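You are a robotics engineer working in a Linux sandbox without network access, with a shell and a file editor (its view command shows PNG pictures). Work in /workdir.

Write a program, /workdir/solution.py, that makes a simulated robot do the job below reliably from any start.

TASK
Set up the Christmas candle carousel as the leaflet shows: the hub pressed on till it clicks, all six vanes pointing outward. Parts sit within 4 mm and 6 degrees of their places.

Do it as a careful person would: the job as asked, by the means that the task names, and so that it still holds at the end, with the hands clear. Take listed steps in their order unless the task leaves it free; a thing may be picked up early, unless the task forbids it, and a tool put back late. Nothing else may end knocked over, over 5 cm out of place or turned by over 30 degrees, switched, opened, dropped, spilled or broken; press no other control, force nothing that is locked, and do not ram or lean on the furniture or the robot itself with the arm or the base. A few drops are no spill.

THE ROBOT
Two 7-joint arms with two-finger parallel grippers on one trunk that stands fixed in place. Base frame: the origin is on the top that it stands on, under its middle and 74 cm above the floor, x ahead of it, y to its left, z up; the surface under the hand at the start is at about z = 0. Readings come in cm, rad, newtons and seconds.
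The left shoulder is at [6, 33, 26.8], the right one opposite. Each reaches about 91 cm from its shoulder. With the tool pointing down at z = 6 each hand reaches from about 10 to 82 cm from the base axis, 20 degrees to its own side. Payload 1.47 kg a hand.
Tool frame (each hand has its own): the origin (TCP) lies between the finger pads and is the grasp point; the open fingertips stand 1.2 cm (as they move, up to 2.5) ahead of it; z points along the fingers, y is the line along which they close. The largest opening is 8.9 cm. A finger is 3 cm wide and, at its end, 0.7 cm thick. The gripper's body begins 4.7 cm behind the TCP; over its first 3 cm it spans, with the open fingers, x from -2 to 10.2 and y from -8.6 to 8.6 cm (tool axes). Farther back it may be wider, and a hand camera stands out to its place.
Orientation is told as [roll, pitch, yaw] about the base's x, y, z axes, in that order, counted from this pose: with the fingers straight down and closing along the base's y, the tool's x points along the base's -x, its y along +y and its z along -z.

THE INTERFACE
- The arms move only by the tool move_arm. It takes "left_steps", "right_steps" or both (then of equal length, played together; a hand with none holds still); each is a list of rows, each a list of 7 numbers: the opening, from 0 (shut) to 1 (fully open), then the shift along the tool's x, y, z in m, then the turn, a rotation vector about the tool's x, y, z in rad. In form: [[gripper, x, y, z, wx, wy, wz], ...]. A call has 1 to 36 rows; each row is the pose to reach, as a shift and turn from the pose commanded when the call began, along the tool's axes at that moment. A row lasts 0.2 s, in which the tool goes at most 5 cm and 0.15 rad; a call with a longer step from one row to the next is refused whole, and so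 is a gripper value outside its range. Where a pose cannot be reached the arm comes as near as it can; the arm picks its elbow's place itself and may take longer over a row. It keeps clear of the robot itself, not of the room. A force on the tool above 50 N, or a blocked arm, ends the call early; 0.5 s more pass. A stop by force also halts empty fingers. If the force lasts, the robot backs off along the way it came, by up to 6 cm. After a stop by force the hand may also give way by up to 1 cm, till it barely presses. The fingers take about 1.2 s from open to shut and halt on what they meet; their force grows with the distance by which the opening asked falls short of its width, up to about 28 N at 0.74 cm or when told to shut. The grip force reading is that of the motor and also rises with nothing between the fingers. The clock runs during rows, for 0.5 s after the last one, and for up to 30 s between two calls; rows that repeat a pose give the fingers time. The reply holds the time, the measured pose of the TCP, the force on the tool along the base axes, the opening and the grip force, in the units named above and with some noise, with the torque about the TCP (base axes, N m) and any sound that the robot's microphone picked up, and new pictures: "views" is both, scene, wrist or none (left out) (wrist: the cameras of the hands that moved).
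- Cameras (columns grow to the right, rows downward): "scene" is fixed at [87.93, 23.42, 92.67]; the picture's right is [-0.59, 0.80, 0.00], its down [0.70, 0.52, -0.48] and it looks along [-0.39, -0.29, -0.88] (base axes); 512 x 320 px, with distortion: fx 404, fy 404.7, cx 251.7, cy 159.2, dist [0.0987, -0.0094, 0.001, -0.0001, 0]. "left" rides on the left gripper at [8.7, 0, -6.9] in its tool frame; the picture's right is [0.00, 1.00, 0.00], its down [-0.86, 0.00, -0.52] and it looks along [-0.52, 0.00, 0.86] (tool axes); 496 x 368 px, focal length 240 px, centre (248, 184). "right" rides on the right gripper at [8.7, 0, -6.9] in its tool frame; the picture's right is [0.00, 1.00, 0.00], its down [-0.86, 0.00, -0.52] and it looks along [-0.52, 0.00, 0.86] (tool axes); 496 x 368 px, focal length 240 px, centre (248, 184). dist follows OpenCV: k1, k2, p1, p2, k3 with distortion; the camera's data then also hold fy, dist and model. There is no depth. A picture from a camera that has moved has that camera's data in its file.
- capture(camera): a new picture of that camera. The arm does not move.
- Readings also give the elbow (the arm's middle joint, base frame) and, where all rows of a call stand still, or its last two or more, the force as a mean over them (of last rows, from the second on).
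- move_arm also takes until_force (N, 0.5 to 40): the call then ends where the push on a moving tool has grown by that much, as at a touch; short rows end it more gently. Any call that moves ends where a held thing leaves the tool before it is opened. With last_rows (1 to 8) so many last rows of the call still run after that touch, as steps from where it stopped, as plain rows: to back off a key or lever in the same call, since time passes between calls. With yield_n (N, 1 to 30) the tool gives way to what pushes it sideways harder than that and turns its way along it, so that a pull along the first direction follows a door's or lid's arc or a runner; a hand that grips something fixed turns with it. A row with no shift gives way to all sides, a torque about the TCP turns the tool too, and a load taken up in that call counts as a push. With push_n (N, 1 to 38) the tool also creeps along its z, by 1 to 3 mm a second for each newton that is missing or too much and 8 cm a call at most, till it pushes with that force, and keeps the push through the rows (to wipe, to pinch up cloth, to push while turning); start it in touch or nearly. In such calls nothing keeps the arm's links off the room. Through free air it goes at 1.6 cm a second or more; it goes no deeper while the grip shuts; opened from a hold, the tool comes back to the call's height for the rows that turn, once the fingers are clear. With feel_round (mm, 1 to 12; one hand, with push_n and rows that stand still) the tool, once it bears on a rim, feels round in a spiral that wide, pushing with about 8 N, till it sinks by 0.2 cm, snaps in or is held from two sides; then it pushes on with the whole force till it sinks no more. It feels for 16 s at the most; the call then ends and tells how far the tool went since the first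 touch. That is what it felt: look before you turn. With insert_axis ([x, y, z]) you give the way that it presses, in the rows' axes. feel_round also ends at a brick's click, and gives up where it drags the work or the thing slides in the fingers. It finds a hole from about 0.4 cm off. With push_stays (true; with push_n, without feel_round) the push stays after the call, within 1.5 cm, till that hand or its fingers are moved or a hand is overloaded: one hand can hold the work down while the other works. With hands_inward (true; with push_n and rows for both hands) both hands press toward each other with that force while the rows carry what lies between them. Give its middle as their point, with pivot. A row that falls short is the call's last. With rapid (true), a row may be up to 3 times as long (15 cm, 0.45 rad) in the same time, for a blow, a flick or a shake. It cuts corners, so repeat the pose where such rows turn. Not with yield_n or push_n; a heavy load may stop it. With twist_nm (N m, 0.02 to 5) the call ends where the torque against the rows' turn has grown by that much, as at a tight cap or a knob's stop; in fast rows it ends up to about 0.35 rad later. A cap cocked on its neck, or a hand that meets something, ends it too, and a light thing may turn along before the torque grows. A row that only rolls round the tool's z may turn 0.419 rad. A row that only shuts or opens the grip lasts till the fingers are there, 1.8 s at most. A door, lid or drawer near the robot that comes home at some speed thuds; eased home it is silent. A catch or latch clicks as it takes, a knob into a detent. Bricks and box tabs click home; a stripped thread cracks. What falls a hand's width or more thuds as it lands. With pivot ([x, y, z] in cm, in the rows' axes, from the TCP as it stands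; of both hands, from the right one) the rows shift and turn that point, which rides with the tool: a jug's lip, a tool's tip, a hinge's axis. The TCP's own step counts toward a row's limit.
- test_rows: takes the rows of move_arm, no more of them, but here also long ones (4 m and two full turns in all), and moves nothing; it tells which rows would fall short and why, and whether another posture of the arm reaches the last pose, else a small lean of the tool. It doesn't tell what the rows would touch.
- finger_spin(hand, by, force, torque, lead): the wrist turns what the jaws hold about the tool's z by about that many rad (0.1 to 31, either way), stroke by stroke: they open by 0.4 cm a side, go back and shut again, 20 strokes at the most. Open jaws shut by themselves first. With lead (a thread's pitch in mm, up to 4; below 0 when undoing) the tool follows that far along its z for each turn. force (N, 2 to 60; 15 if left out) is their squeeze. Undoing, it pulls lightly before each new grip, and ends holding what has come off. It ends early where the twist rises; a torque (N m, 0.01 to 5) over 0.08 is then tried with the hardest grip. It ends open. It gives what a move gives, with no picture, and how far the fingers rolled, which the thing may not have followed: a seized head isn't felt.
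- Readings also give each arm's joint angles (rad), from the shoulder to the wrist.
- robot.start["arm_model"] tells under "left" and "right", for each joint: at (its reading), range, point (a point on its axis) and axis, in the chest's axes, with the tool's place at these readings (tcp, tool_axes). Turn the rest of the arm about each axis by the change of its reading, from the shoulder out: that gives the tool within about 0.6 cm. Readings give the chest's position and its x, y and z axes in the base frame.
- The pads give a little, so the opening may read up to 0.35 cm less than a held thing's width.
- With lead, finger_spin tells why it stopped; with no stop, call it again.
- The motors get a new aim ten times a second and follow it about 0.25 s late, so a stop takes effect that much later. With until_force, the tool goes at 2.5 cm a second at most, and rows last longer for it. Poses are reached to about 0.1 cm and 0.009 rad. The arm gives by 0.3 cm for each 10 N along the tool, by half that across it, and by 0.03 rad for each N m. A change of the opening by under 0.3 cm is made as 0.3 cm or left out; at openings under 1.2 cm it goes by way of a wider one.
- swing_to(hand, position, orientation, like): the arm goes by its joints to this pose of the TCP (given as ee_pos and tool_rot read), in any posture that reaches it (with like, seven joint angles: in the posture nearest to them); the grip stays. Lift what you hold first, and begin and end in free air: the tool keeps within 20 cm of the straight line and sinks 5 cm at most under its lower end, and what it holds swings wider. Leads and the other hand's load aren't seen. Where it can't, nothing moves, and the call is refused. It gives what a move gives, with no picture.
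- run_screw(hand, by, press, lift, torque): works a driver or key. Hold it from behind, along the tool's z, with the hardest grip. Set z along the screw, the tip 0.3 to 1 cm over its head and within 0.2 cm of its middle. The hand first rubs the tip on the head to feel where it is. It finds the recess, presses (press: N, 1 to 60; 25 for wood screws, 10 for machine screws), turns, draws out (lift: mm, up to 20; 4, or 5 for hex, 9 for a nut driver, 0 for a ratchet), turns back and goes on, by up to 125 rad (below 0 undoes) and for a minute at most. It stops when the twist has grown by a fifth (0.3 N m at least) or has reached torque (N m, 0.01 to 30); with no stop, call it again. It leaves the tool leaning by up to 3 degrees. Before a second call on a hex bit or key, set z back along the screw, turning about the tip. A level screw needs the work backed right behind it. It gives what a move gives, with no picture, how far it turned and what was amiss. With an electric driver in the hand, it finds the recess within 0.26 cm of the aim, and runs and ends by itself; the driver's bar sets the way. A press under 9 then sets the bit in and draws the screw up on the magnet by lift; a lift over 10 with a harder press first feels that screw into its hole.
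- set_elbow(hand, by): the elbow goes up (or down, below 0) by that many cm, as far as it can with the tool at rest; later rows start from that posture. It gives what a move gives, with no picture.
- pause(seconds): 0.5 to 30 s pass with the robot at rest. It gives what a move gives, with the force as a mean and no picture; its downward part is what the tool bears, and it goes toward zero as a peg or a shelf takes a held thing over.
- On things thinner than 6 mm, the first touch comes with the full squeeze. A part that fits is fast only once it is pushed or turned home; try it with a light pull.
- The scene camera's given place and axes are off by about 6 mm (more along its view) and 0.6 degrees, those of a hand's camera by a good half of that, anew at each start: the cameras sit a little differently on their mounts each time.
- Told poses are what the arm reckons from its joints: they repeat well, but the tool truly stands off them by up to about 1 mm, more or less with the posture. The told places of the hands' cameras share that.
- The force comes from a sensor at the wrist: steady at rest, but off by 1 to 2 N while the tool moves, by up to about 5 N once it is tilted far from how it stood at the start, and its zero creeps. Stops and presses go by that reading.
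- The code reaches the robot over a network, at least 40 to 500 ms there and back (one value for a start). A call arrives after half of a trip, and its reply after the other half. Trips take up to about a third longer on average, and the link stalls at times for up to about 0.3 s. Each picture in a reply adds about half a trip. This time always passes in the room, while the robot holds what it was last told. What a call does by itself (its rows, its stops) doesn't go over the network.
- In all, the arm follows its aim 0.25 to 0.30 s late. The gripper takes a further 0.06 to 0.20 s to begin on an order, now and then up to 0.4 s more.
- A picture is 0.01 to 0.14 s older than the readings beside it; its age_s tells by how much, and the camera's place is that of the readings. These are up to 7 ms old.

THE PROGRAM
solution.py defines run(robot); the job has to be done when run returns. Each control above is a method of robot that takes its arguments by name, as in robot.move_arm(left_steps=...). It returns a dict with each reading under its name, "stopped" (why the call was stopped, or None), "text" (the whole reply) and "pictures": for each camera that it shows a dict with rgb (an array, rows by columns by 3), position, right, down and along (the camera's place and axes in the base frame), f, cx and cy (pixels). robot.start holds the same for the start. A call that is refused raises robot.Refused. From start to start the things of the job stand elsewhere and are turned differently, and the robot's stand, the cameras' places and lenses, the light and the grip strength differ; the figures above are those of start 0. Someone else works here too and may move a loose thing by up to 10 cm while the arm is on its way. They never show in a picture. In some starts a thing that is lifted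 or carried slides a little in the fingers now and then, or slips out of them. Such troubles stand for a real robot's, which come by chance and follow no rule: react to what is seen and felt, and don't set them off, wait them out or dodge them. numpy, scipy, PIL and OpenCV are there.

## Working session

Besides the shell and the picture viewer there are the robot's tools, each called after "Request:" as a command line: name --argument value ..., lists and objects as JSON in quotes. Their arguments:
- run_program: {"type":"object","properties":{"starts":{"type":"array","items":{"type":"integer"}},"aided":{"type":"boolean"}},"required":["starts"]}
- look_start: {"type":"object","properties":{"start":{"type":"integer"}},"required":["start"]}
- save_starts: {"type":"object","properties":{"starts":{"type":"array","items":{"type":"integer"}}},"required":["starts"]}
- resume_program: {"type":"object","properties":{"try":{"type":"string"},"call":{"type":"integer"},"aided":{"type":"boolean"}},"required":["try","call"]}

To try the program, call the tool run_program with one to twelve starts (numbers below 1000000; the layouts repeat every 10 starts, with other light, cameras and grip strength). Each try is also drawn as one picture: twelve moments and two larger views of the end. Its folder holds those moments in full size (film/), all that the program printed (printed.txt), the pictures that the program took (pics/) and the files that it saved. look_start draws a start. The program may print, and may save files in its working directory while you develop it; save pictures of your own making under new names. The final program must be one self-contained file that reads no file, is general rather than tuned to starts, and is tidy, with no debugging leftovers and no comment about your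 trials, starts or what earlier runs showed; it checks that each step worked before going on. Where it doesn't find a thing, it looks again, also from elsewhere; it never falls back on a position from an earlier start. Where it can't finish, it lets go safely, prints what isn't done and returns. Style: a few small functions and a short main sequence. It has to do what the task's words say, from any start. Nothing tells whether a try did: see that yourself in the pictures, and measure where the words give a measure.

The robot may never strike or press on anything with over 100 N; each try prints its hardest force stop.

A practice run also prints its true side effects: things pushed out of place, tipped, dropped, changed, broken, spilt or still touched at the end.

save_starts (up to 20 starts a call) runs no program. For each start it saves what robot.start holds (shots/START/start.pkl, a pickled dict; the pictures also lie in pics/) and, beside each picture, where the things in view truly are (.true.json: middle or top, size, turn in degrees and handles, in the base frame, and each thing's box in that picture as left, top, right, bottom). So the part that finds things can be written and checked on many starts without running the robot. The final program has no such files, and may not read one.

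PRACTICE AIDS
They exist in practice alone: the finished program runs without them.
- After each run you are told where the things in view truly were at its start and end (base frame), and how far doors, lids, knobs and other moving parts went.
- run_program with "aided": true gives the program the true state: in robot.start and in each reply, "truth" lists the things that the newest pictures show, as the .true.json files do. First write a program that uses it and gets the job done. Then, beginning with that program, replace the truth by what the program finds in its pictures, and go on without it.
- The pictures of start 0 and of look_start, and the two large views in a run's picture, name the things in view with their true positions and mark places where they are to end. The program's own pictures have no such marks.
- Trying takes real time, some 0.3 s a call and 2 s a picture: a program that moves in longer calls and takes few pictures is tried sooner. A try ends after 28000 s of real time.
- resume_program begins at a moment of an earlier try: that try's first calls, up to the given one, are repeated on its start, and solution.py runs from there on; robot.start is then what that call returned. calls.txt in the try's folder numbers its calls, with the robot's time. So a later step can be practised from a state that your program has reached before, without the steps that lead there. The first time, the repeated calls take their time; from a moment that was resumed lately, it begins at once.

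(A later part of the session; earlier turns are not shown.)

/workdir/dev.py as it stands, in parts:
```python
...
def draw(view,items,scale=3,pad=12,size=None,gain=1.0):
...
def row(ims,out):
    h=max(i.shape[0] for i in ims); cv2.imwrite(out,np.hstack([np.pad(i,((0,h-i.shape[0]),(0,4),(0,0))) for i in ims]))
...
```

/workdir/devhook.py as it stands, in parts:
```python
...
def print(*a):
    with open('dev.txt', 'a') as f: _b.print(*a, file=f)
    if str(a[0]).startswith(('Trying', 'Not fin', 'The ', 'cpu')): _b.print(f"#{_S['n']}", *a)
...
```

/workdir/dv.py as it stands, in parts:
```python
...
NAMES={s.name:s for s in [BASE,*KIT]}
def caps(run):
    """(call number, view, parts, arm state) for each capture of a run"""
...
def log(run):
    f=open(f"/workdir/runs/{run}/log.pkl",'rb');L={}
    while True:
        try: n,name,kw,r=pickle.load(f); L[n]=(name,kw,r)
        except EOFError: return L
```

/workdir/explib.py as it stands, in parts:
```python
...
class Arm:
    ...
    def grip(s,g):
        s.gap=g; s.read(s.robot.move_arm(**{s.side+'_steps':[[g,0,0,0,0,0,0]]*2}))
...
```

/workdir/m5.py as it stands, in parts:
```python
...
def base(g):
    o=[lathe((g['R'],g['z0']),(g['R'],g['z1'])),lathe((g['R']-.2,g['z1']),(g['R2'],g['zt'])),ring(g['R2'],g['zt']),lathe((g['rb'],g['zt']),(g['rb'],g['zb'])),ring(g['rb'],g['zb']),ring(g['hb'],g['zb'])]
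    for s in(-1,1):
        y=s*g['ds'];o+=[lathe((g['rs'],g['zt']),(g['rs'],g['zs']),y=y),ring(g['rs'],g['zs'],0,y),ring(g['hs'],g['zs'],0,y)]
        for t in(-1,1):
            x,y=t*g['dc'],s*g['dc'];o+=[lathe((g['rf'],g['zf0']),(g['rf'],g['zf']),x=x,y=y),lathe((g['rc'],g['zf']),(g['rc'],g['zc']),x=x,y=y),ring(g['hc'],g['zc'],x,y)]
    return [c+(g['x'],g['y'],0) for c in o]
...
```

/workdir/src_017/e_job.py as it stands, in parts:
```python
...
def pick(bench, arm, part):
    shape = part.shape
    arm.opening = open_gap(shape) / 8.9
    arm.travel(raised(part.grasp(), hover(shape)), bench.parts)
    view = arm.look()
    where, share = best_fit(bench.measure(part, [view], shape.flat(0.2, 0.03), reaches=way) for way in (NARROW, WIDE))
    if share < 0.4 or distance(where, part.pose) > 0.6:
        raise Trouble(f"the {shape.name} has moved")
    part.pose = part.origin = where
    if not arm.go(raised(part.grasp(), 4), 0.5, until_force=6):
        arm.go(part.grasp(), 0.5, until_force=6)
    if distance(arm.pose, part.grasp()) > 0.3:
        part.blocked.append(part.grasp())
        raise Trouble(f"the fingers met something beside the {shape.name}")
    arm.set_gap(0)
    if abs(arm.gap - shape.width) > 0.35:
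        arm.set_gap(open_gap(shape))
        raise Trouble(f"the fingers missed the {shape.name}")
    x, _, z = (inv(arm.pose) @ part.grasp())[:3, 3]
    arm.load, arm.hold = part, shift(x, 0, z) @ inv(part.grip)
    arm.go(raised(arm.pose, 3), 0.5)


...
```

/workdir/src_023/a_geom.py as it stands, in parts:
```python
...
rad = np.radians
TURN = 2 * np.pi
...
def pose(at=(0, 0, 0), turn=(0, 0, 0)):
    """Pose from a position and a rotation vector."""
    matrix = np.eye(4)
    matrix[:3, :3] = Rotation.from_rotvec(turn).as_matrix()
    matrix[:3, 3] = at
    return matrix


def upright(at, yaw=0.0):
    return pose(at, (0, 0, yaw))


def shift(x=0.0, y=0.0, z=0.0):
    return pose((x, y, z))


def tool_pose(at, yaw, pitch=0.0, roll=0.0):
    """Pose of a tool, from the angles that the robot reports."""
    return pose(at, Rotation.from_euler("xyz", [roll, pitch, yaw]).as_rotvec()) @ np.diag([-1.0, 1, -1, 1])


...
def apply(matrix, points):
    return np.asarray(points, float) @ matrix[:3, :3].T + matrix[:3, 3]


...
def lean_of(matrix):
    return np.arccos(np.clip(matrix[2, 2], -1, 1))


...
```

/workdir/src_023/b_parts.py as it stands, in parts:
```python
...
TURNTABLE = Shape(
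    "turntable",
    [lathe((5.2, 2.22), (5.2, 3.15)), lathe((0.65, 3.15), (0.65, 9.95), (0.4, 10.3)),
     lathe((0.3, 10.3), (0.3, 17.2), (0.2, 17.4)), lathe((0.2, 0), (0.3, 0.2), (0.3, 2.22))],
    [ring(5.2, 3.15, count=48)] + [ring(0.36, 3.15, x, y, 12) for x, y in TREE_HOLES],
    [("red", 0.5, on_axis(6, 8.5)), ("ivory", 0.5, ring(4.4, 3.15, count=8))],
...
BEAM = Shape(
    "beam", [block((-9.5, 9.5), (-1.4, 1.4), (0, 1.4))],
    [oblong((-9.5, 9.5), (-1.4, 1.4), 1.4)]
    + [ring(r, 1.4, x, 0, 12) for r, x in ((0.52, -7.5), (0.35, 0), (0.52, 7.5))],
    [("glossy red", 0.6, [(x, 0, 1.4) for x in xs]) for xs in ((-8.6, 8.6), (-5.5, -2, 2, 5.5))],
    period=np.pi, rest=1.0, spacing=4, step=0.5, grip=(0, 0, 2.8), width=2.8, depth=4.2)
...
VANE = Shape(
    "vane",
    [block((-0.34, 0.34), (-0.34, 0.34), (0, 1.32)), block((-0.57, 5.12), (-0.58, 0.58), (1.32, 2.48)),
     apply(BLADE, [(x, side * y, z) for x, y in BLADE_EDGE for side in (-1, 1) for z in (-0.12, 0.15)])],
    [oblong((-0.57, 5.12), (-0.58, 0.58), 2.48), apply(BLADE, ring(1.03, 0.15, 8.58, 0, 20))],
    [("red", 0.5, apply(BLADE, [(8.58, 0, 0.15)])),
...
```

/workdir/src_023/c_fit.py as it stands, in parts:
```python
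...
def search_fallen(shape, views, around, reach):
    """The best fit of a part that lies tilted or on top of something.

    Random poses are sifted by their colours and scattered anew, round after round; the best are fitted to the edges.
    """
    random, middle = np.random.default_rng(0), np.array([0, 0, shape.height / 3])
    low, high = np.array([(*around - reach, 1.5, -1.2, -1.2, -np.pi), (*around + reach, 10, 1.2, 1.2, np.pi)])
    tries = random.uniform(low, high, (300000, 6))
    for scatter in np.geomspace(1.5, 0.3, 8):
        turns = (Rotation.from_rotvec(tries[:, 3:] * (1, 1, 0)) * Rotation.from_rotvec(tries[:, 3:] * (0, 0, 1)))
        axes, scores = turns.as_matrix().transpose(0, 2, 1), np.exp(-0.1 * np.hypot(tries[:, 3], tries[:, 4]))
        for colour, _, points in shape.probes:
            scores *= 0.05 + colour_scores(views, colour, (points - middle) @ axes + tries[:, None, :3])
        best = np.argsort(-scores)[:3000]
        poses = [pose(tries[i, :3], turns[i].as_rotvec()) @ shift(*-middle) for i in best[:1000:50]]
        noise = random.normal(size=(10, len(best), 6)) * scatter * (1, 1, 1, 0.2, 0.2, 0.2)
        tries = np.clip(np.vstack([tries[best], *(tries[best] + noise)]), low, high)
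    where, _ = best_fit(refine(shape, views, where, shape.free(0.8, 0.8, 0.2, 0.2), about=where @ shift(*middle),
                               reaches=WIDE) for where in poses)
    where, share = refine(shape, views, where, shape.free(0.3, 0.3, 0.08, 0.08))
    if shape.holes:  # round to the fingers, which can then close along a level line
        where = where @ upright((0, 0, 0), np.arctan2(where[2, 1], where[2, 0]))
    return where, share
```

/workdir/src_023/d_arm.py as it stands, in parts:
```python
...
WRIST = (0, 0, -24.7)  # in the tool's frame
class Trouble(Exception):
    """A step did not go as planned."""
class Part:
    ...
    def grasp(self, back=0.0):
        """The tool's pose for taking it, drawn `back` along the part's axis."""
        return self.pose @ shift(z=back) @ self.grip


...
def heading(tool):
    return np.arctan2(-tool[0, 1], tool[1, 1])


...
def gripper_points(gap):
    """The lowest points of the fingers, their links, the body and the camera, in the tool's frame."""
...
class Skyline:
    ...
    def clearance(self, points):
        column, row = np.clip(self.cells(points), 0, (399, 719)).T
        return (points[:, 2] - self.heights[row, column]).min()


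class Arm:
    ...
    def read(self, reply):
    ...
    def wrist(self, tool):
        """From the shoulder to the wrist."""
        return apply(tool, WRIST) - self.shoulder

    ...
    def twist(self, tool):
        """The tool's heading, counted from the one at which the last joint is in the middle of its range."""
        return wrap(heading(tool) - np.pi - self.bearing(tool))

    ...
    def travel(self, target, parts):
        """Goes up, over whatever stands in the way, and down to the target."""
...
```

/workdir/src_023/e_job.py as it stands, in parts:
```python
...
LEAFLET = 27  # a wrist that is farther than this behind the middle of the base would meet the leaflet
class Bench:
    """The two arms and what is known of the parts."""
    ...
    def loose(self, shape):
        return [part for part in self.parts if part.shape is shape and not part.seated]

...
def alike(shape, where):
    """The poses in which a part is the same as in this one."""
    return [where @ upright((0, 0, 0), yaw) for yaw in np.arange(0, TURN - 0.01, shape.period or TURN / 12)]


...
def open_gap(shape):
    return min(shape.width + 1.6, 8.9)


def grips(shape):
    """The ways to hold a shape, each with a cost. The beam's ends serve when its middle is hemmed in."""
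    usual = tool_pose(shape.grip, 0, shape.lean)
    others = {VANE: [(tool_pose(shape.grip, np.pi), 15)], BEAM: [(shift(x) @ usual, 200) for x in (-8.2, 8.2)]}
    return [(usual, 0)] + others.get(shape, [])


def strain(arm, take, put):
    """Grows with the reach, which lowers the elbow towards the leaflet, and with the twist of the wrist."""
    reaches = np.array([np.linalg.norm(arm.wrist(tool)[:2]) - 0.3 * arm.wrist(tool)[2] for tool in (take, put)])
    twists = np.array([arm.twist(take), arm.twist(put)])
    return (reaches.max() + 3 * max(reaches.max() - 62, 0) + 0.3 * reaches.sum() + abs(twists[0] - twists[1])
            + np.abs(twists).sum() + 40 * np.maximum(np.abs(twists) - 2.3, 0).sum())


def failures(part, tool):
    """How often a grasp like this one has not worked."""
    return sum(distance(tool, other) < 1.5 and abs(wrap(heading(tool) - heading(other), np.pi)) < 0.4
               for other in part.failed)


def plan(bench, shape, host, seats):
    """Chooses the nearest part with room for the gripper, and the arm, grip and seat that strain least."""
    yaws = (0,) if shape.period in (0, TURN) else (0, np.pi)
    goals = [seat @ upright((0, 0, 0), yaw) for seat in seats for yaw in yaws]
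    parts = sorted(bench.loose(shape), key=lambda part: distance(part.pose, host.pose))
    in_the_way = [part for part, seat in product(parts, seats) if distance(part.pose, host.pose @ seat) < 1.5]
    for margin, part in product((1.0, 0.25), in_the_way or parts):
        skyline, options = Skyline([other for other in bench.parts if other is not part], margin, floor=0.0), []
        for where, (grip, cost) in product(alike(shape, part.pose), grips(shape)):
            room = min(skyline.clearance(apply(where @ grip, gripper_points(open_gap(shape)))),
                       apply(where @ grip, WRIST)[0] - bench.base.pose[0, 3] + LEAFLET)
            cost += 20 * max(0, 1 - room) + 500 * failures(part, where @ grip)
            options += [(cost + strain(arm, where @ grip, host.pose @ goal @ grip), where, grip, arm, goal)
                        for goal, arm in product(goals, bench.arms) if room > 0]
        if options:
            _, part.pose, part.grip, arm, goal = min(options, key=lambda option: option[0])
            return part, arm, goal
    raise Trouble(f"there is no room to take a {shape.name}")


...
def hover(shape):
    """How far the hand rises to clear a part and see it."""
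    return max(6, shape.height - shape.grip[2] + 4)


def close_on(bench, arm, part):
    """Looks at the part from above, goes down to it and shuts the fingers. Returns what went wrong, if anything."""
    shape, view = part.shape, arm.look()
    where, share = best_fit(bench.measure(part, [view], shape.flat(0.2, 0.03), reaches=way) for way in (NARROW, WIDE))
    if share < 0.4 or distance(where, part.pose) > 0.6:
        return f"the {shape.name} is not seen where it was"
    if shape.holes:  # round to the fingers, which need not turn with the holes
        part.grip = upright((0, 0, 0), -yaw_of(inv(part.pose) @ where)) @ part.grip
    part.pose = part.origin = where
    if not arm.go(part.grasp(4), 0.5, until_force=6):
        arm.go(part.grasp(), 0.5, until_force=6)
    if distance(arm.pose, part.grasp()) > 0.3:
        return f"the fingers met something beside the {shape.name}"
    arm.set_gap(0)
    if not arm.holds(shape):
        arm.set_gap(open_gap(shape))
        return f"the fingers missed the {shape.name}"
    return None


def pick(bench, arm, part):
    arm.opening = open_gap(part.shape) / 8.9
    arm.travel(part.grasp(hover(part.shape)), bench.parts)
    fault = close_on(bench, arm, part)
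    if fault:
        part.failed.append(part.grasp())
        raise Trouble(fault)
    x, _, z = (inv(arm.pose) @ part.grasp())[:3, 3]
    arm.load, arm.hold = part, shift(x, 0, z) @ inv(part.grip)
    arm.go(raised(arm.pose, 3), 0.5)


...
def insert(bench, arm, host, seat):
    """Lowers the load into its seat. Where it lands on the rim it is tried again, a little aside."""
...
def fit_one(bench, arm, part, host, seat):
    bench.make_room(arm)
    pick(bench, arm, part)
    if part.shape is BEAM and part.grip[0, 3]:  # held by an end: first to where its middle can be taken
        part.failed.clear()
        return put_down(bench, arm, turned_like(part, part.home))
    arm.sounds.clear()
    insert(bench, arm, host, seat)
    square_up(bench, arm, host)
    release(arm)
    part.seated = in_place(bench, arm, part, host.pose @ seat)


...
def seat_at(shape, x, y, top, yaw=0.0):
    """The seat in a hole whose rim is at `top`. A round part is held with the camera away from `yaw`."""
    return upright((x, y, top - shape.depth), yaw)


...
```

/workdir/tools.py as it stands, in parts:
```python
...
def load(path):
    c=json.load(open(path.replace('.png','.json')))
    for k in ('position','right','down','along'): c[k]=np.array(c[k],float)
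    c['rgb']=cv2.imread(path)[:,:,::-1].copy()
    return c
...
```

```bash
cd /workdir && for d in runs/01[3-9]* runs/02[0-2]*; do grep -H -E "Trying again|Not fin" $d/printed.txt | cut -c1-170; done | grep -v -E "reseat|TEST" | tail -70; cat dev.py | head -60
```

```text
runs/015_start27/printed.txt:#165 Trying again: the candle has moved
runs/015_start27/printed.txt:#241 Trying again: the hub has moved
runs/015_start27/printed.txt:#271 Trying again: the vane has moved
runs/015_start27/printed.txt:#361 Not finished: there is no room to take a vane. Still to be fitted: 1 x vane.
runs/015_start28/printed.txt:#37 Trying again: INJECT stuck
runs/015_start28/printed.txt:#75 Trying again: INJECT stuck
runs/015_start28/printed.txt:#132 Trying again: INJECT stuck
runs/015_start28/printed.txt:#185 Trying again: INJECT stuck
runs/015_start28/printed.txt:#225 Trying again: INJECT stuck
runs/015_start28/printed.txt:#313 Trying again: INJECT stuck
runs/015_start28/printed.txt:#357 Trying again: INJECT stuck
runs/015_start28/printed.txt:#469 Not finished: there is no room to take a vane. Still to be fitted: 1 x vane.
runs/015_start29/printed.txt:#115 Trying again: INJECT drop
runs/015_start29/printed.txt:#208 Trying again: INJECT drop
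runs/015_start29/printed.txt:#247 Trying again: INJECT drop
runs/015_start29/printed.txt:#319 Trying again: the vane has moved
runs/015_start29/printed.txt:#329 Trying again: the vane has moved
runs/015_start4/printed.txt:#185 Trying again: the hub has moved
runs/016_start1/printed.txt:#134 Trying again: the beam is not held as it should be
runs/016_start2/printed.txt:#115 Trying again: the beam is not held by its middle
runs/016_start27/printed.txt:#30 Trying again: the turntable has moved
runs/016_start27/printed.txt:#55 Trying again: the tree has moved
runs/016_start27/printed.txt:#100 Trying again: the pillar has moved
runs/016_start27/printed.txt:#141 Trying again: the beam has moved
runs/016_start27/printed.txt:#167 Trying again: the candle has moved
runs/016_start27/printed.txt:#238 Trying again: the hub has moved
runs/016_start27/printed.txt:#257 Trying again: the left arm does not reach
runs/016_start27/printed.txt:#282 Trying again: the left arm does not reach
runs/016_start27/printed.txt:#307 Trying again: the left arm does not reach
runs/016_start27/printed.txt:#332 Trying again: the left arm does not reach
runs/016_start27/printed.txt:#357 Trying again: the left arm does not reach
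runs/016_start27/printed.txt:#382 Trying again: the left arm does not reach
runs/016_start27/printed.txt:#407 Trying again: the left arm does not reach
runs/016_start27/printed.txt:#420 Not finished: a hub could not be fitted. Still to be fitted: 1 x hub, 6 x vane.
runs/016_start28/printed.txt:#37 Trying again: INJECT stuck
runs/016_start28/printed.txt:#75 Trying again: INJECT stuck
runs/016_start28/printed.txt:#139 Trying again: INJECT stuck
runs/016_start28/printed.txt:#193 Trying again: INJECT stuck
runs/016_start28/printed.txt:#233 Trying again: INJECT stuck
runs/016_start28/printed.txt:#316 Trying again: INJECT stuck
runs/016_start28/printed.txt:#360 Trying again: INJECT stuck
runs/016_start3/printed.txt:#225 Not finished: a beam could not be fitted. Still to be fitted: 1 x beam, 4 x candle, 1 x hub, 6 x vane.
runs/016_start36/printed.txt:#35 Trying again: stopped in row 6 (left hand): the held thing left the tool; the commanded pose is now the measured one
runs/016_start5/printed.txt:#115 Trying again: the beam is not held by its middle
runs/016_start6/printed.txt:#199 Trying again: the left arm does not reach
runs/016_start6/printed.txt:#213 Not finished: the hub is not to be found standing. Still to be fitted: 1 x hub, 6 x vane.
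runs/016_start9/printed.txt:#218 Not finished: a beam could not be fitted. Still to be fitted: 1 x beam, 4 x candle, 1 x hub, 6 x vane.
runs/017_start1/printed.txt:#118 Trying again: the beam is not held by its middle
runs/017_start27/printed.txt:#33 Trying again: the turntable has moved
runs/017_start27/printed.txt:#58 Trying again: the tree has moved
runs/017_start27/printed.txt:#110 Trying again: the pillar has moved
runs/017_start27/printed.txt:#155 Trying again: the beam has moved
runs/017_start27/printed.txt:#183 Trying again: the fingers met something beside the candle
runs/017_start27/printed.txt:#254 Trying again: the hub has moved
runs/017_start27/printed.txt:#286 Trying again: the vane has moved
runs/017_start28/printed.txt:#40 Trying again: INJECT stuck
runs/017_start28/printed.txt:#78 Trying again: INJECT stuck
runs/017_start28/printed.txt:#143 Trying again: INJECT stuck
runs/017_start28/printed.txt:#198 Trying again: INJECT stuck
runs/017_start28/printed.txt:#238 Trying again: INJECT stuck
runs/017_start28/printed.txt:#322 Trying again: INJECT stuck
runs/017_start28/printed.txt:#368 Trying again: INJECT stuck
runs/017_start6/printed.txt:#194 Trying again: the hub is not held by its middle
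runs/017_start9/printed.txt:#207 Trying again: the hub has moved
runs/018_start47/printed.txt:Trying again: stopped in row 8 (left hand): the held thing left the tool; the commanded pose is now the measured one
runs/018_start50/printed.txt:Trying again: stopped in row 8 (left hand): the held thing left the tool; the commanded pose is now the measured one
runs/019_start5097/printed.txt:Trying again: the candle is not seen where it was
runs/022_start5097/printed.txt:#117 Trying again: the fingers met something beside the beam
runs/022_start65/printed.txt:#39 Trying again: stopped in row 13 (left hand): the held thing left the tool; the commanded pose is now the measured one
runs/022_start65/printed.txt:#59 Not finished: the turntable is not to be found standing. Still to be fitted: 1 x turntable, 2 x tree, 2 x pillar, 1 x beam, 4 x candle, 1
import sys,glob,os,json,pickle
from tools import load,sheet,tri,onz
ns={}
for f in sorted(glob.glob('/workdir/src/*.py')): exec(compile(open(f).read(),f,'exec'),globals())
CAMREL=np.eye(4); CAMREL[:3,:3]=np.column_stack([(0,1,0),(-.8558,0,-.5173),(-.5173,0,.8558)]); CAMREL[:3,3]=(8.68,0,-6.97)
class Sh:
    def __init__(s,solids,marks=()): s.solids=[Solid(c) for c in solids]; s.marks=list(marks)
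def mkview(path,mount,gap=8.9):
    c=load(path); v=View(c,mount,None); v.path=path
    if 'scene' not in path:
        v.tool=v.told@inv(CAMREL); v.fingers=finger_solids(gap)
    return v
def draw(view,items,scale=3,pad=12,size=None,gain=1.0):
    im=np.clip((view.picture['rgb'][:,:,::-1]/255.)**(1/gain)*255,0,255).astype(np.uint8)
    im=cv2.resize(im,None,fx=scale,fy=scale,interpolation=cv2.INTER_CUBIC); allp=[]
    for it in items:
        p,n=outline(view,*it); uv=(view.project(apply(it[1],p))+.5)*scale-.5; allp.append(uv)
        for u in uv: cv2.circle(im,(int(round(u[0])),int(round(u[1]))),1 if scale>3 else 0,(255,255,0),-1)
    uv=np.vstack(allp)
    if len(uv)==0: return im[:50,:50]
    a=np.maximum(uv.min(0)-pad*scale,0).astype(int);b=(uv.max(0)+pad*scale).astype(int)
    im=im[a[1]:b[1],a[0]:b[0]]
    if size:
        k=min(size[0]/im.shape[1],size[1]/im.shape[0]); im=cv2.resize(im,None,fx=k,fy=k,interpolation=cv2.INTER_AREA if k<1 else cv2.INTER_CUBIC)
    return im
def rect(view,origin,ux,uy,xr,yr,ppc=40,gain=1.6,lab=(0,0)):
    xs=np.arange(xr[0],xr[1],1/ppc);ys=np.arange(yr[1],yr[0],-1/ppc)
    P=np.array(origin)+xs[None,:,None]*np.array(ux)+ys[:,None,None]*np.array(uy)
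    uv=view.project(P).astype(np.float32)
    im=cv2.remap(np.ascontiguousarray(view.picture['rgb'][:,:,::-1]),uv[...,0],uv[...,1],cv2.INTER_CUBIC)
    im=np.clip((im/255.)**(1/gain)*255,0,255).astype(np.uint8)
    for y in range(int(np.ceil(yr[0])),int(yr[1])+1):
        r=int((yr[1]-y)*ppc); cv2.putText(im,str(y),(0,r+4),0,.4,(0,255,255))
        for x in range(int(np.ceil(xr[0])),int(xr[1])+1): cv2.circle(im,(int((x-xr[0])*ppc),r),1,(255,255,0) if x else (0,255,0),-1)
    return im
def side(view,xy,z0,xr,yr,**k):
    d=np.r_[np.array(xy)-view.camera()[:2,3],0];d/=np.linalg.norm(d)
    return rect(view,(*xy,z0),np.cross(d,(0,0,1)),(0,0,1),xr,yr,**k)
def row(ims,out):
    h=max(i.shape[0] for i in ims); cv2.imwrite(out,np.hstack([np.pad(i,((0,h-i.shape[0]),(0,4),(0,0))) for i in ims]))
np.set_printoptions(precision=3,suppress=True,linewidth=160)
```

```bash
cd /workdir && cat > t_fall2.py <<'EOF'
from dv import *
import time,sys
from multiprocessing import Pool
np.set_printoptions(precision=2,suppress=True,linewidth=200)
CASES={'023_start2':(41.8,9.9),'023_start4':(41.8,9.9),'023_start8':(42.1,8.3),'023_start9':(47.5,6.5),'023_start15':(41.3,12.2),'023_start12':(43.1,4.1),'022_start65':(43.1,4.1)}
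def one(run):
    C=caps(run);L=log(run)
    drop=[int(l.split()[0][1:]) for l in open(f'runs/{run}/printed.txt') if 'Trying' in l][0]
    ns=[n for n in sorted(C) if n>drop][:3]; V=[C[n][0] for n in ns]
    t=[t for n in ns for t in L[n][2]['truth'] if 'turntable' in t['name']][-1]
    t0=time.time();w,sh=search_fallen(TURNTABLE,V,np.array(CASES[run]),14)
    print(run,round(time.time()-t0),'s share %.2f'%sh,'centre',apply(w,(0,0,8.7)),'tilt %.1f'%np.degrees(lean_of(w)),'axis',w[:3,2],'true',t['centre'],t['tilt'],flush=True)
    pickle.dump((w,ns),open(f'v/fall_{run}.pkl','wb'))
    return draw(V[1],[(TURNTABLE,w)],size=(300,300),gain=1.5,pad=40)
if __name__=='__main__':
    ims=Pool(4).map(one,list(CASES))
    row(ims[:4],'v/fall_a.png');row(ims[4:],'v/fall_b.png')
    a,b=cv2.imread('v/fall_a.png'),cv2.imread('v/fall_b.png');W=max(a.shape[1],b.shape[1])
    cv2.imwrite('v/fall.png',np.vstack([np.pad(i,((0,4),(0,W-i.shape[1]),(0,0))) for i in (a,b)]))
EOF
sed -i 's/(\*around - reach, 1.5, -1.2, -1.2, -np.pi), (\*around + reach, 10, 1.2, 1.2, np.pi)/(*around - reach, 1.5, -2, -2, -np.pi), (*around + reach, 10, 2, 2, np.pi)/' src/c_fit.py; nproc; OMP_NUM_THREADS=1 python3 t_fall2.py
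```

```text
2
023_start8 10 s share 0.59 centre [50.62  9.33  4.83] tilt 101.0 axis [ 0.98  0.02 -0.19] true [50.0, 9.3, 4.3] 107
023_start4 10 s share 0.80 centre [45.04 10.49  8.86] tilt 57.4 axis [ 0.84 -0.09  0.54] true [45.1, 10.5, 8.9] 57
023_start9 10 s share 0.61 centre [55.67  9.22  4.63] tilt 100.7 axis [ 0.98  0.   -0.19] true [55.1, 9.2, 4.2] 107
023_start2 10 s share 0.78 centre [44.71 11.94  8.81] tilt 59.1 axis [0.83 0.21 0.51] true [44.8, 12.0, 8.8] 58
023_start12 7 s share 0.80 centre [40.15  7.26 10.17] tilt 46.7 axis [-0.42  0.59  0.69] true [40.1, 7.4, 10.1] 47
023_start15 7 s share 0.36 centre [48.96 14.47  4.01] tilt 99.9 axis [ 0.95  0.26 -0.17] true [49.1, 14.5, 4.0] 109
022_start65 7 s share 0.78 centre [44.73  8.87  8.94] tilt 56.6 axis [ 0.83 -0.08  0.55] true [44.8, 8.8, 8.9] 57
```

View /workdir/v/fall.png

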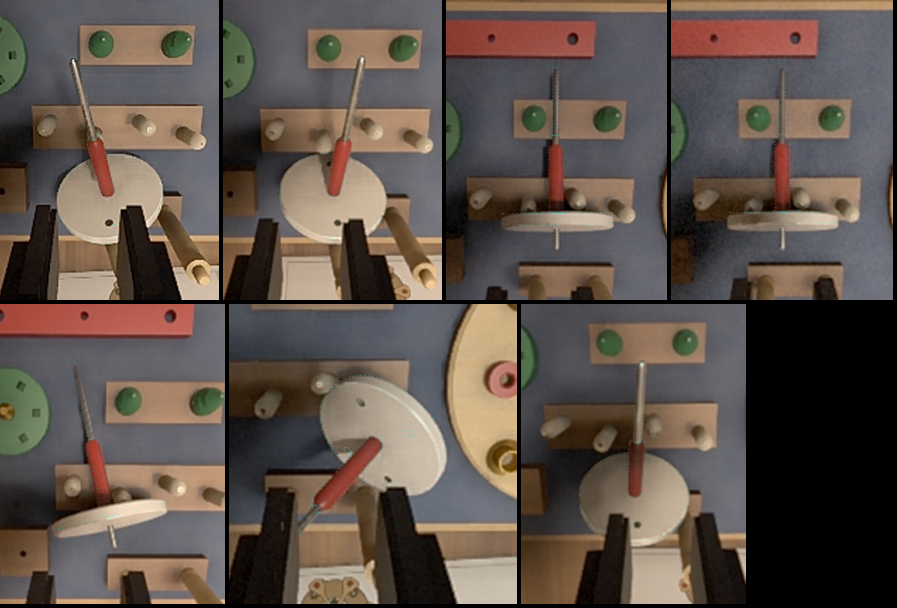

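```bash
cd /workdir && cp src_023/c_fit.py src/c_fit.py && python3 - <<'EOF'
p='src/e_job.py'; s=open(p).read()
def rep(a,b):
    global s
    assert s.count(a)==1,(s.count(a),a); s=s.replace(a,b)
rep('''    """The ways to hold a shape, each with a cost. The beam's ends serve when its middle is hemmed in."""
    usual = tool_pose(shape.grip, 0, shape.lean)
    others = {VANE: [(tool_pose(shape.grip, np.pi), 15)], BEAM: [(shift(x) @ usual, 200) for x in (-8.2, 8.2)]}
''','''    """The ways to hold a shape, each with a cost. The costly ones serve for a part that is hemmed in or has fallen."""
    usual = tool_pose(shape.grip, 0, shape.lean)
    others = {VANE: [(tool_pose(shape.grip, np.pi), 15)], BEAM: [(shift(x) @ usual, 200) for x in (-8.2, 8.2)],
              TURNTABLE: [(tool_pose(shape.grip, 0, rad(-35)), 50)]}
''')
rep('''    """Grows with the reach, which lowers the elbow towards the leaflet, and with the twist of the wrist."""
''','''    """Grows with the reach, which lowers the elbow towards the leaflet, and with the tool's twist and slant."""
''')
rep('''            + np.abs(twists).sum() + 40 * np.maximum(np.abs(twists) - 2.3, 0).sum())
''','''            + np.abs(twists).sum() + 40 * np.maximum(np.abs(twists) - 2.3, 0).sum() + 200 * max(0, 0.9 + take[2, 2]))
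''')
rep('''    """Looks at the part from above, goes down to it and shuts the fingers. Returns what went wrong, if anything."""
''','''    """Looks at the part from above, goes down to it and shuts the fingers."""
''')
rep('''        return f"the {shape.name} is not seen where it was"
''','''        raise Trouble(f"the {shape.name} is not seen where it was")
''')
rep('''        return f"the fingers met something beside the {shape.name}"
''','''        raise Trouble(f"the fingers met something beside the {shape.name}")
''')
rep('''        return f"the fingers missed the {shape.name}"
    return None
''','''        raise Trouble(f"the fingers missed the {shape.name}")
''')
rep('''    arm.travel(part.grasp(hover(part.shape)), bench.parts)
    fault = close_on(bench, arm, part)
    if fault:
        part.failed.append(part.grasp())
        raise Trouble(fault)
''','''    try:
        arm.travel(part.grasp(hover(part.shape)), bench.parts)
        close_on(bench, arm, part)
    except Trouble:
        part.failed.append(part.grasp())
        raise
''')
rep('''    arm.sounds.clear()
    insert(bench, arm, host, seat)
''','''    if part.shape is TURNTABLE:  # only now is it known how its holes lie in the fingers
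        seat = min(alike(TURNTABLE, seat), key=lambda same: strain(arm, arm.pose, host.pose @ same @ part.grip))
    arm.sounds.clear()
    insert(bench, arm, host, seat)
''')
open(p,'w').write(s)
EOF
cat > t_plan.py <<'EOF'
from dv import *
np.set_printoptions(precision=1,suppress=True,linewidth=200)
class R: pass
def bench_of(run,n=None):
    fs=sorted(glob.glob(f'runs/{run}/st*.pkl')); st=pickle.load(open(fs[-1] if n is None else f'runs/{run}/st{n:03d}.pkl','rb'))
    r=R(); r.start=pickle.load(open(glob.glob('shots/0/start.pkl')[0],'rb')); b=Bench(r)
    b.parts=[Part(NAMES[p[0]],np.array(p[1])) for p in st['parts']]; b.base=b.parts[0]; return b
for run in ['023_start2','023_start4','023_start12','022_start65','023_start8','023_start9','023_start15']:
    b=bench_of(run); t=b.loose(TURNTABLE)[0]
    w=pickle.load(open(f'v/fall_{run}.pkl','rb'))[0]
    for name,pose_ in(('fallen',w),('standing',upright((b.base.pose[0,3]-7.5,21.7,1.3),TURN/4))):
        t.pose=pose_
        try:
            p,a,g=plan(b,TURNTABLE,b.base,[seat_at(TURNTABLE,0,0,4.3)])
            tk=p.grasp(); print(run,name,a.side,'take z',tk[:3,2].round(2).tolist(),'heading %.0f'%np.degrees(heading(tk)),'twist %.2f'%a.twist(tk),'lean %.0f'%np.degrees(np.arccos(-p.grip[2,2])),'reach',np.linalg.norm(a.wrist(p.grasp(6))).round(1),np.linalg.norm(a.wrist(b.base.pose@g@p.grip)).round(1))
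        except Trouble as e: print(run,name,e)
EOF
python3 t_plan.py; awk 'length>120' src/*.py
```

```text
023_start2 fallen left take z [-0.4, -0.1, -0.91] heading 14 twist -2.58 lean 35 reach 61.8 54.8
023_start2 standing left take z [0.0, 0.0, -1.0] heading -90 twist 1.90 lean 0 reach 40.6 63.9
023_start4 fallen left take z [-0.38, 0.04, -0.92] heading -6 twist -2.82 lean 35 reach 64.7 54.7
023_start4 standing left take z [0.0, 0.0, -1.0] heading -90 twist 1.90 lean 0 reach 40.5 63.8
023_start12 fallen left take z [0.57, -0.81, -0.14] heading -55 twist 2.30 lean 35 reach 15.6 54.8
023_start12 standing left take z [0.0, 0.0, -1.0] heading -90 twist 1.90 lean 0 reach 40.5 63.8
022_start65 fallen left take z [-0.37, 0.04, -0.93] heading -6 twist -2.79 lean 35 reach 64.7 54.7
022_start65 standing left take z [0.0, 0.0, -1.0] heading -90 twist 1.90 lean 0 reach 40.6 63.8
023_start8 fallen there is no room to take a turntable
023_start8 standing left take z [0.0, 0.0, -1.0] heading -90 twist 1.90 lean 0 reach 40.6 63.9
023_start9 fallen there is no room to take a turntable
023_start9 standing left take z [0.0, 0.0, -1.0] heading -90 twist 1.86 lean 0 reach 44.8 67.2
023_start15 fallen there is no room to take a turntable
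023_start15 standing left take z [0.0, 0.0, -1.0] heading -90 twist 1.90 lean 0 reach 40.6 63.9
```

```bash
cd /workdir && python3 - <<'EOF'
p='src/e_job.py'; s=open(p).read()
def rep(a,b):
    global s
    assert s.count(a)==1,(s.count(a),a); s=s.replace(a,b)
rep('''TURNTABLE: [(tool_pose(shape.grip, 0, rad(-35)), 50)]}''','''TURNTABLE: [(tool_pose(shape.grip, 0, rad(35)), 50)]}''')
rep('''and with the tool's twist and slant."""''','''and with the twist of the wrist."""''')
rep(''' + 200 * max(0, 0.9 + take[2, 2]))''',''')''')
rep('''            room = min(skyline.clearance(apply(where @ grip, gripper_points(open_gap(shape)))),
                       apply(where @ grip, WRIST)[0] - bench.base.pose[0, 3] + LEAFLET)
            cost += 20 * max(0, 1 - room) + 500 * failures(part, where @ grip)
            options += [(cost + strain(arm, where @ grip, host.pose @ goal @ grip), where, grip, arm, goal)
                        for goal, arm in product(goals, bench.arms) if room > 0]
''','''            take = where @ grip
            room = min(skyline.clearance(apply(take, gripper_points(open_gap(shape)))),
                       apply(take, WRIST)[0] - bench.base.pose[0, 3] + LEAFLET)
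            cost += 20 * max(0, 1 - room) + 500 * failures(part, take)
            options += [(cost + strain(arm, take, host.pose @ goal @ grip), where, grip, arm, goal)
                        for goal, arm in product(goals, bench.arms) if room > 0 and lean_of(take) > rad(135)]
''')
open(p,'w').write(s)
EOF
python3 t_plan.py; awk 'length>120' src/*.py; cat fake.py | head -50; cat resume.py mkresume.py
```

```text
023_start2 fallen left take z [-0.4, -0.1, -0.91] heading -166 twist 0.56 lean 35 reach 61.8 54.8
023_start2 standing left take z [0.0, 0.0, -1.0] heading -90 twist 1.90 lean 0 reach 40.6 63.9
023_start4 fallen left take z [-0.38, 0.04, -0.92] heading 174 twist 0.32 lean 35 reach 64.7 54.7
023_start4 standing left take z [0.0, 0.0, -1.0] heading -90 twist 1.90 lean 0 reach 40.5 63.8
023_start12 fallen there is no room to take a turntable
023_start12 standing left take z [0.0, 0.0, -1.0] heading -90 twist 1.90 lean 0 reach 40.5 63.8
022_start65 fallen left take z [-0.37, 0.04, -0.93] heading 174 twist 0.35 lean 35 reach 64.7 54.7
022_start65 standing left take z [0.0, 0.0, -1.0] heading -90 twist 1.90 lean 0 reach 40.6 63.8
023_start8 fallen there is no room to take a turntable
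023_start8 standing left take z [0.0, 0.0, -1.0] heading -90 twist 1.90 lean 0 reach 40.6 63.9
023_start9 fallen there is no room to take a turntable
023_start9 standing left take z [0.0, 0.0, -1.0] heading -90 twist 1.86 lean 0 reach 44.8 67.2
023_start15 fallen there is no room to take a turntable
023_start15 standing left take z [0.0, 0.0, -1.0] heading -90 twist 1.90 lean 0 reach 40.6 63.9
"""kinematic stand-in to check the code paths and routes without the simulator"""
from dev import *
from t_find import TR
class Fake:
    class Refused(Exception): pass
    def __init__(s):
        s.start=pickle.load(open('shots/0/start.pkl','rb')); s.r=dict(s.start); s.n=0; s.t=0
    def set_elbow(s,**k): return dict(s.r,stopped=None)
    def move_arm(s,**k):
        side='left' if 'left_steps' in k else 'right'; rows=np.array(k[side+'_steps']); assert len(rows)<=36
        a=s.r[side+'_tool_rot'];P=tool_pose(s.r[side+'_ee_pos'],a[2],a[1],a[0]);last=P;sg=1 if side=='left' else -1;j=list(s.r[side+'_joint angles'])
        br=lambda T:np.arctan2(T[1,3]-33*sg,T[0,3]-6)
        stop=None
        for r in rows:
            Q=P@pose(r[1:4]*100,r[4:]);d=inv(last)@Q
            assert np.linalg.norm(d[:3,3])<5 and np.linalg.norm(turn_of(d))<.15,(d,)
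            j[6]+=sg*(wrap(heading(Q)-heading(last))-br(Q)+br(last));last=Q;s.top=max(s.top,Q[2,3]);s.j=max(s.j,abs(j[6]))
        s.r=dict(s.r,stopped=None,heard='snap' if 'push_n' in k else None);s.r[side+'_ee_pos']=Q[:3,3];s.r[side+'_joint angles']=j
        s.r[side+'_tool_rot']=Rotation.from_matrix(Q[:3,:3]@np.diag([-1,1,-1])).as_euler('xyz');s.r[side+'_finger_gap']=rows[-1,0]*8.9 or s.w
        s.n+=1;s.t+=.2*len(rows)+.8;return s.r
import dev
for dx in (0,5):
    R=Fake();R.top=R.j=0;b=Bench(R);b.base=Part(BASE,upright((46.8+dx,-13.5,1)));b.parts=[b.base]
    for S in KIT: b.parts+=[Part(S,upright((x+dx,y,S.rest),{BEAM:TURN/4,VANE:-TURN/4,HUB:TURN/4}.get(S,0))) for x,y in TR[S.name]]
    Arm.look=lambda s:None; dev.check_hold=dev.check_middle=lambda *a:None; dev.lower=lambda arm,where,n:(arm.reach(where@inv(arm.hold)),True)[1]; dev.turn_to_holes=lambda v,w,*a:w; Bench.measure=lambda s,p,*a,**k:(p.pose,1)
    if not dx: pk,rl=dev.pick,dev.release
    def pick(b,a,p): R.w=p.shape.width;pk(b,a,p);R.top=0;R.j=0;print(p.shape.name,a.side,a.pose[:3,3].round(1),'yaw',round(np.degrees(heading(a.pose))),'str',round(np.linalg.norm(a.wrist(a.pose))),'tw',round(a.twist(a.pose),1),end=' -> ')
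    def release(a): print(a.pose[:3,3].round(1),'yaw',round(np.degrees(heading(a.pose))),'str',round(np.linalg.norm(a.wrist(a.pose))),'tw',round(a.twist(a.pose),1),'top',round(R.top),'j',round(R.j,1));return rl(a)
    dev.pick,dev.release=pick,release
    assemble(b);print(R.n,R.t)

_ST={'parts': [('base', [[0.9999991110784867, 0.001007799364896376, -0.0008730307412436804, 51.92467279355591], [-0.0010070564879343753, 0.9999991308693145, 0.0008509393904750371, -13.538829409988555], [0.0008738875586431594, -0.0008500594427845715, 0.999999256859463, 0.9990239169658098], [0.0, 0.0, 0.0, 1.0]], False, [1, 5, 4, 6, 7, 8, 9, 10]), ('turntable', [[-0.9987230499733604, 0.050219458998878246, -0.005502307676472997, 51.93835210405207], [-0.05022957267558309, -0.9987362250087105, 0.0017154836574953133, -13.554005433707912], [-0.005409203336436264, 0.0019896716339119986, 0.9999833907250928, 3.137066507286675], [0.0, 0.0, 0.0, 1.0]], True, [3, 2]), ('tree', [[-0.9989057012065545, 0.045691933271282834, -0.009982350974275094, 55.52715031476955], [-0.045634806269624295, -0.9989408980342463, -0.005877643343043208, -13.39830335191426], [-0.010240339534158264, -0.005415668792198169, 0.9999329007377237, 5.37491015244662], [0.0, 0.0, 0.0, 1.0]], True, []), ('tree', [[0.9985546839920812, -0.05335808569264242, -0.006438770743709114, 48.33906063586061], [0.053388587396093416, 0.9985629295875041, 0.004662015601783402, -13.869849608678134], [0.006180761548800152, -0.004999034390578899, 0.9999684034217471, 5.499855675019817], [0.0, 0.0, 0.0, 1.0]], True, []), ('pillar', [[-0.005136812437874688, 0.9999856592527283, 0.0015147431670756468, 51.896452396202115], [-0.9999788171819868, -0.005142820535451331, 0.003989559406112632, -6.0500742268837175], [0.003997292245115035, -0.0014942174621678348, 0.9999908944429858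, 3.1321430900553286], [0.0, 0.0, 0.0, 1.0]], True, []), ('pillar', [[0.004484463658929306, -0.9999899302749247, -0.0001701012656815186, 51.91602870504042], [0.9999828164620428, 0.00448507390174893, -0.003775035461636333, -21.098554451061915], [0.003775760364814452, -0.00015316933340108916, 0.9999928600609219, 3.1814989155913613], [0.0, 0.0, 0.0, 1.0]], True, []), ('beam', [[0.00010525980232020863, -0.9999999725731819, 0.00020922239132838166, 51.9487273272528], [0.99999784553186, 0.00010482582940629858, -0.0020731481335642095, -13.544331284349887], [0.0020731261447936486, 0.00020944015972812529, 0.9999978291390476, 16.244072823231754], [0.0, 0.0, 0.0, 1.0]], True, [11]), ('candle', [[-0.9999993578306976, 7.37168603496716e-05, -0.001130886385077629, 58.39007336374599], [-7.780949139015094e-05, -0.9999934471345886, 0.003619341592826832, -20.02614463467691], [-0.0011306121680325794, 0.0036194272622912106, 0.9999928107053665, 2.9338086897338798], [0.0, 0.0, 0.0, 1.0]], True, []), ('candle', [[0.999993826728589, -0.0013957084547861745, -0.0032246709322309524, 45.44762238278749], [0.0014105583118602073, 0.9999883910232764, 0.004607400994997426, -20.10080543972221], [0.003218202908577899, -0.004611921138647057, 0.9999841865516927, 3.059029467954953], [0.0, 0.0, 0.0, 1.0]], True, []), ('candle', [[-0.9999734561278891, -0.0012885031885522644, 0.007171248090628471, 58.44478262688088], [0.0012929268028393126, -0.9999989767431494, 0.0006122523468121084, -6.998885359581168], [0.00717045186349859, 0.0006215079941302988, 0.9999740988385084, 2.983412941142867], [0.0, 0.0, 0.0, 1.0]], True, []), ('candle', [[0.9999944010532638, 0.003323497634926661, -0.0003901609848235646, 45.409893094092226], [-0.0033231047074410405, 0.9999939750075774, 0.0010034558529300787, -7.077620527526972], [0.0003934936172604421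, -0.0010021536888288793, 0.9999994204252107, 3.0007188238671225], [0.0, 0.0, 0.0, 1.0]], True, []), ('hub', [[0.0018715744319375179, -0.9999516352699641, -0.009655274727798473, 52.11723941838824], [0.999917139297814, 0.0017483630926187113, 0.012753735334084026, -13.851495119383912], [-0.012736237577134475, -0.0096783442499177, 0.9998720507669762, 15.439555487072015], [0.0, 0.0, 0.0, 1.0]], True, []), ('vane', [[0.0023846560081624206, 0.9999971567038192, 0.0, 63.32621569437262], [-0.9999971567038192, 0.0023846560081624206, 0.0, -43.036728794736035], [0.0, 0.0, 0.9999999999999999, 2.3], [0.0, 0.0, 0.0, 1.0]], False, []), ('vane', [[-0.0035323027800797553, 0.9999937613990748, 0.0, 43.29309752989326], [-0.9999937613990748, -0.0035323027800797553, 0.0, -43.006184295711236], [0.0, 0.0, 1.0, 2.3], [0.0, 0.0, 0.0, 1.0]], False, []), ('vane', [[-0.0052319124435357, 0.9999863134524307, 0.0, 43.38819540902998], [-0.9999863134524307, -0.0052319124435357, 0.0, -29.984814142445018], [0.0, 0.0, 1.0, 2.3], [0.0, 0.0, 0.0, 1.0]], False, []), ('vane', [[0.0007224334688479443, 0.9999997390449075, 0.0, 63.35895862770666], [-0.9999997390449075, 0.0007224334688479443, 0.0, -30.003367671352397], [0.0, 0.0, 0.9999999999999999, 2.3], [0.0, 0.0, 0.0, 1.0]], False, []), ('vane', [[-0.008950241403174668, 0.9999599457872425, 0.0, 53.43549824559491], [-0.9999599457872425, -0.008950241403174668, 0.0, -29.979786701239163], [0.0, 0.0, 0.9999999999999999, 2.3], [0.0, 0.0, 0.0, 1.0]], False, []), ('vane', [[-0.008788122677428229, 0.9999613837042941, 0.0, 53.37927876021034], [-0.9999613837042941, -0.008788122677428229, 0.0, -43.01416167038551], [0.0, 0.0, 1.0, 2.3], [0.0, 0.0, 0.0, 1.0]], False, [])], 'arms': [([0.15997064503279604, -0.17262009847149906, 0.16409637919562073, 0.0006684353509590288, 0.0049636441633779055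, -0.0038663883703690207], 1.0, None, [[-0.999991578210526, -8.71025052821775e-05, -0.004103159901212186, -0.007270473987672332], [-9.182103051316087e-05, 0.9999993347651539, 0.0011497991769275446, -0.05992549477127085], [0.004103057021258358, 0.001150166249931428, -0.9999909209791246, 2.644623334576167], [0.0, 0.0, 0.0, 1.0]], [[0.9999855464893285, 0.003572601219063244, 0.00401787667413885, 43.83], [0.003592617120177508, -0.9999811183861708, -0.004985576533470064, 42.9], [0.003999989333341866, 0.004999939166912707, -0.9999795001367081, 29.92], [0.0, 0.0, 0.0, 1.0]], 8.88), ([0.0755188239788807, 0.6316058655681092, -0.09620471756363604, -0.0017534418227348977, -0.007528668802105702, 0.0011127090447109913], 0.33707865168539325, None, [[-0.9782397606866934, -2.419032043705199e-05, -0.2074776374129743, 0.9098111827232032], [0.0013013884621625984, 0.9999796059320497, -0.006252528132958469, -0.05737492439918945], [0.2074735573505978, -0.00638648062795811, -0.9782197789175383, 6.184115290410887], [0.0, 0.0, 0.0, 1.0]], [[0.9999810465337448, 0.0035776298762145, 0.0050107023206351735, 43.99], [0.003592600953326179, -0.9999891003488323, -0.0029820130656864666, -42.95], [0.00499997916669271, 0.0029999580001364005, -0.9999830000856669, 29.97], [0.0, 0.0, 0.0, 1.0]], 2.97)]}
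_S['n']=268
def _restore(robot):
    b=Bench(robot); names={s.name:s for s in [BASE,*KIT]}
    for nm,w,seated,_ in _ST['parts']:
        p=Part(names[nm],np.array(w)); p.seated=seated; b.parts.append(p)
    b.base=b.parts[0]
    for p,q in zip(b.parts,_ST['parts']): p.carried=[b.parts[i] for i in q[3]]
    for a,(m,op,load,hold,_,_) in zip(b.arms,_ST['arms']):
        a.mount[:]=m; a.opening=op
        if load is not None: a.load,a.hold=b.parts[load],np.array(hold)
    return b
_install=install
def install(bench,shape,host,seat):
    for p in bench.parts:
        if p.seated and p.shape is shape and np.linalg.norm((p.pose-host.pose@seat)[:2,3])<1: return p
    return _install(bench,shape,host,seat)
def run(robot):
    if 'arm_model' not in robot.start:
        robot.start['arm_model']={s:{'point':[[6,y,0]]} for s,y in (('left',33),('right',-33))}
    b=_restore(_Rob(robot))
    try: _main(b)
    except Trouble as t: print('Not finished',t)
_main=assemble
import sys,pickle,glob
run,n=sys.argv[1],int(sys.argv[2])
st=pickle.load(open(glob.glob(f'/workdir/runs/{run}*/st{n:03d}.pkl')[0],'rb'))
open('/workdir/resume.py','w').write(f'''
_ST={st!r}
_S['n']={n}
def _restore(robot):
    b=Bench(robot); names={{s.name:s for s in [BASE,*KIT]}}
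    for nm,w,seated,_ in _ST['parts']:
        p=Part(names[nm],np.array(w)); p.seated=seated; b.parts.append(p)
    b.base=b.parts[0]
    for p,q in zip(b.parts,_ST['parts']): p.carried=[b.parts[i] for i in q[3]]
    for a,(m,op,load,hold,_,_) in zip(b.arms,_ST['arms']):
        a.mount[:]=m; a.opening=op
        if load is not None: a.load,a.hold=b.parts[load],np.array(hold)
    return b
_install=install
def install(bench,shape,host,seat):
    for p in bench.parts:
        if p.seated and p.shape is shape and np.linalg.norm((p.pose-host.pose@seat)[:2,3])<1: return p
    return _install(bench,shape,host,seat)
def run(robot):
    if 'arm_model' not in robot.start:
        robot.start['arm_model']={{s:{{'point':[[6,y,0]]}} for s,y in (('left',33),('right',-33))}}
    b=_restore(_Rob(robot))
    try: _main(b)
    except Trouble as t: print('Not finished',t)
_main=assemble
''')
```

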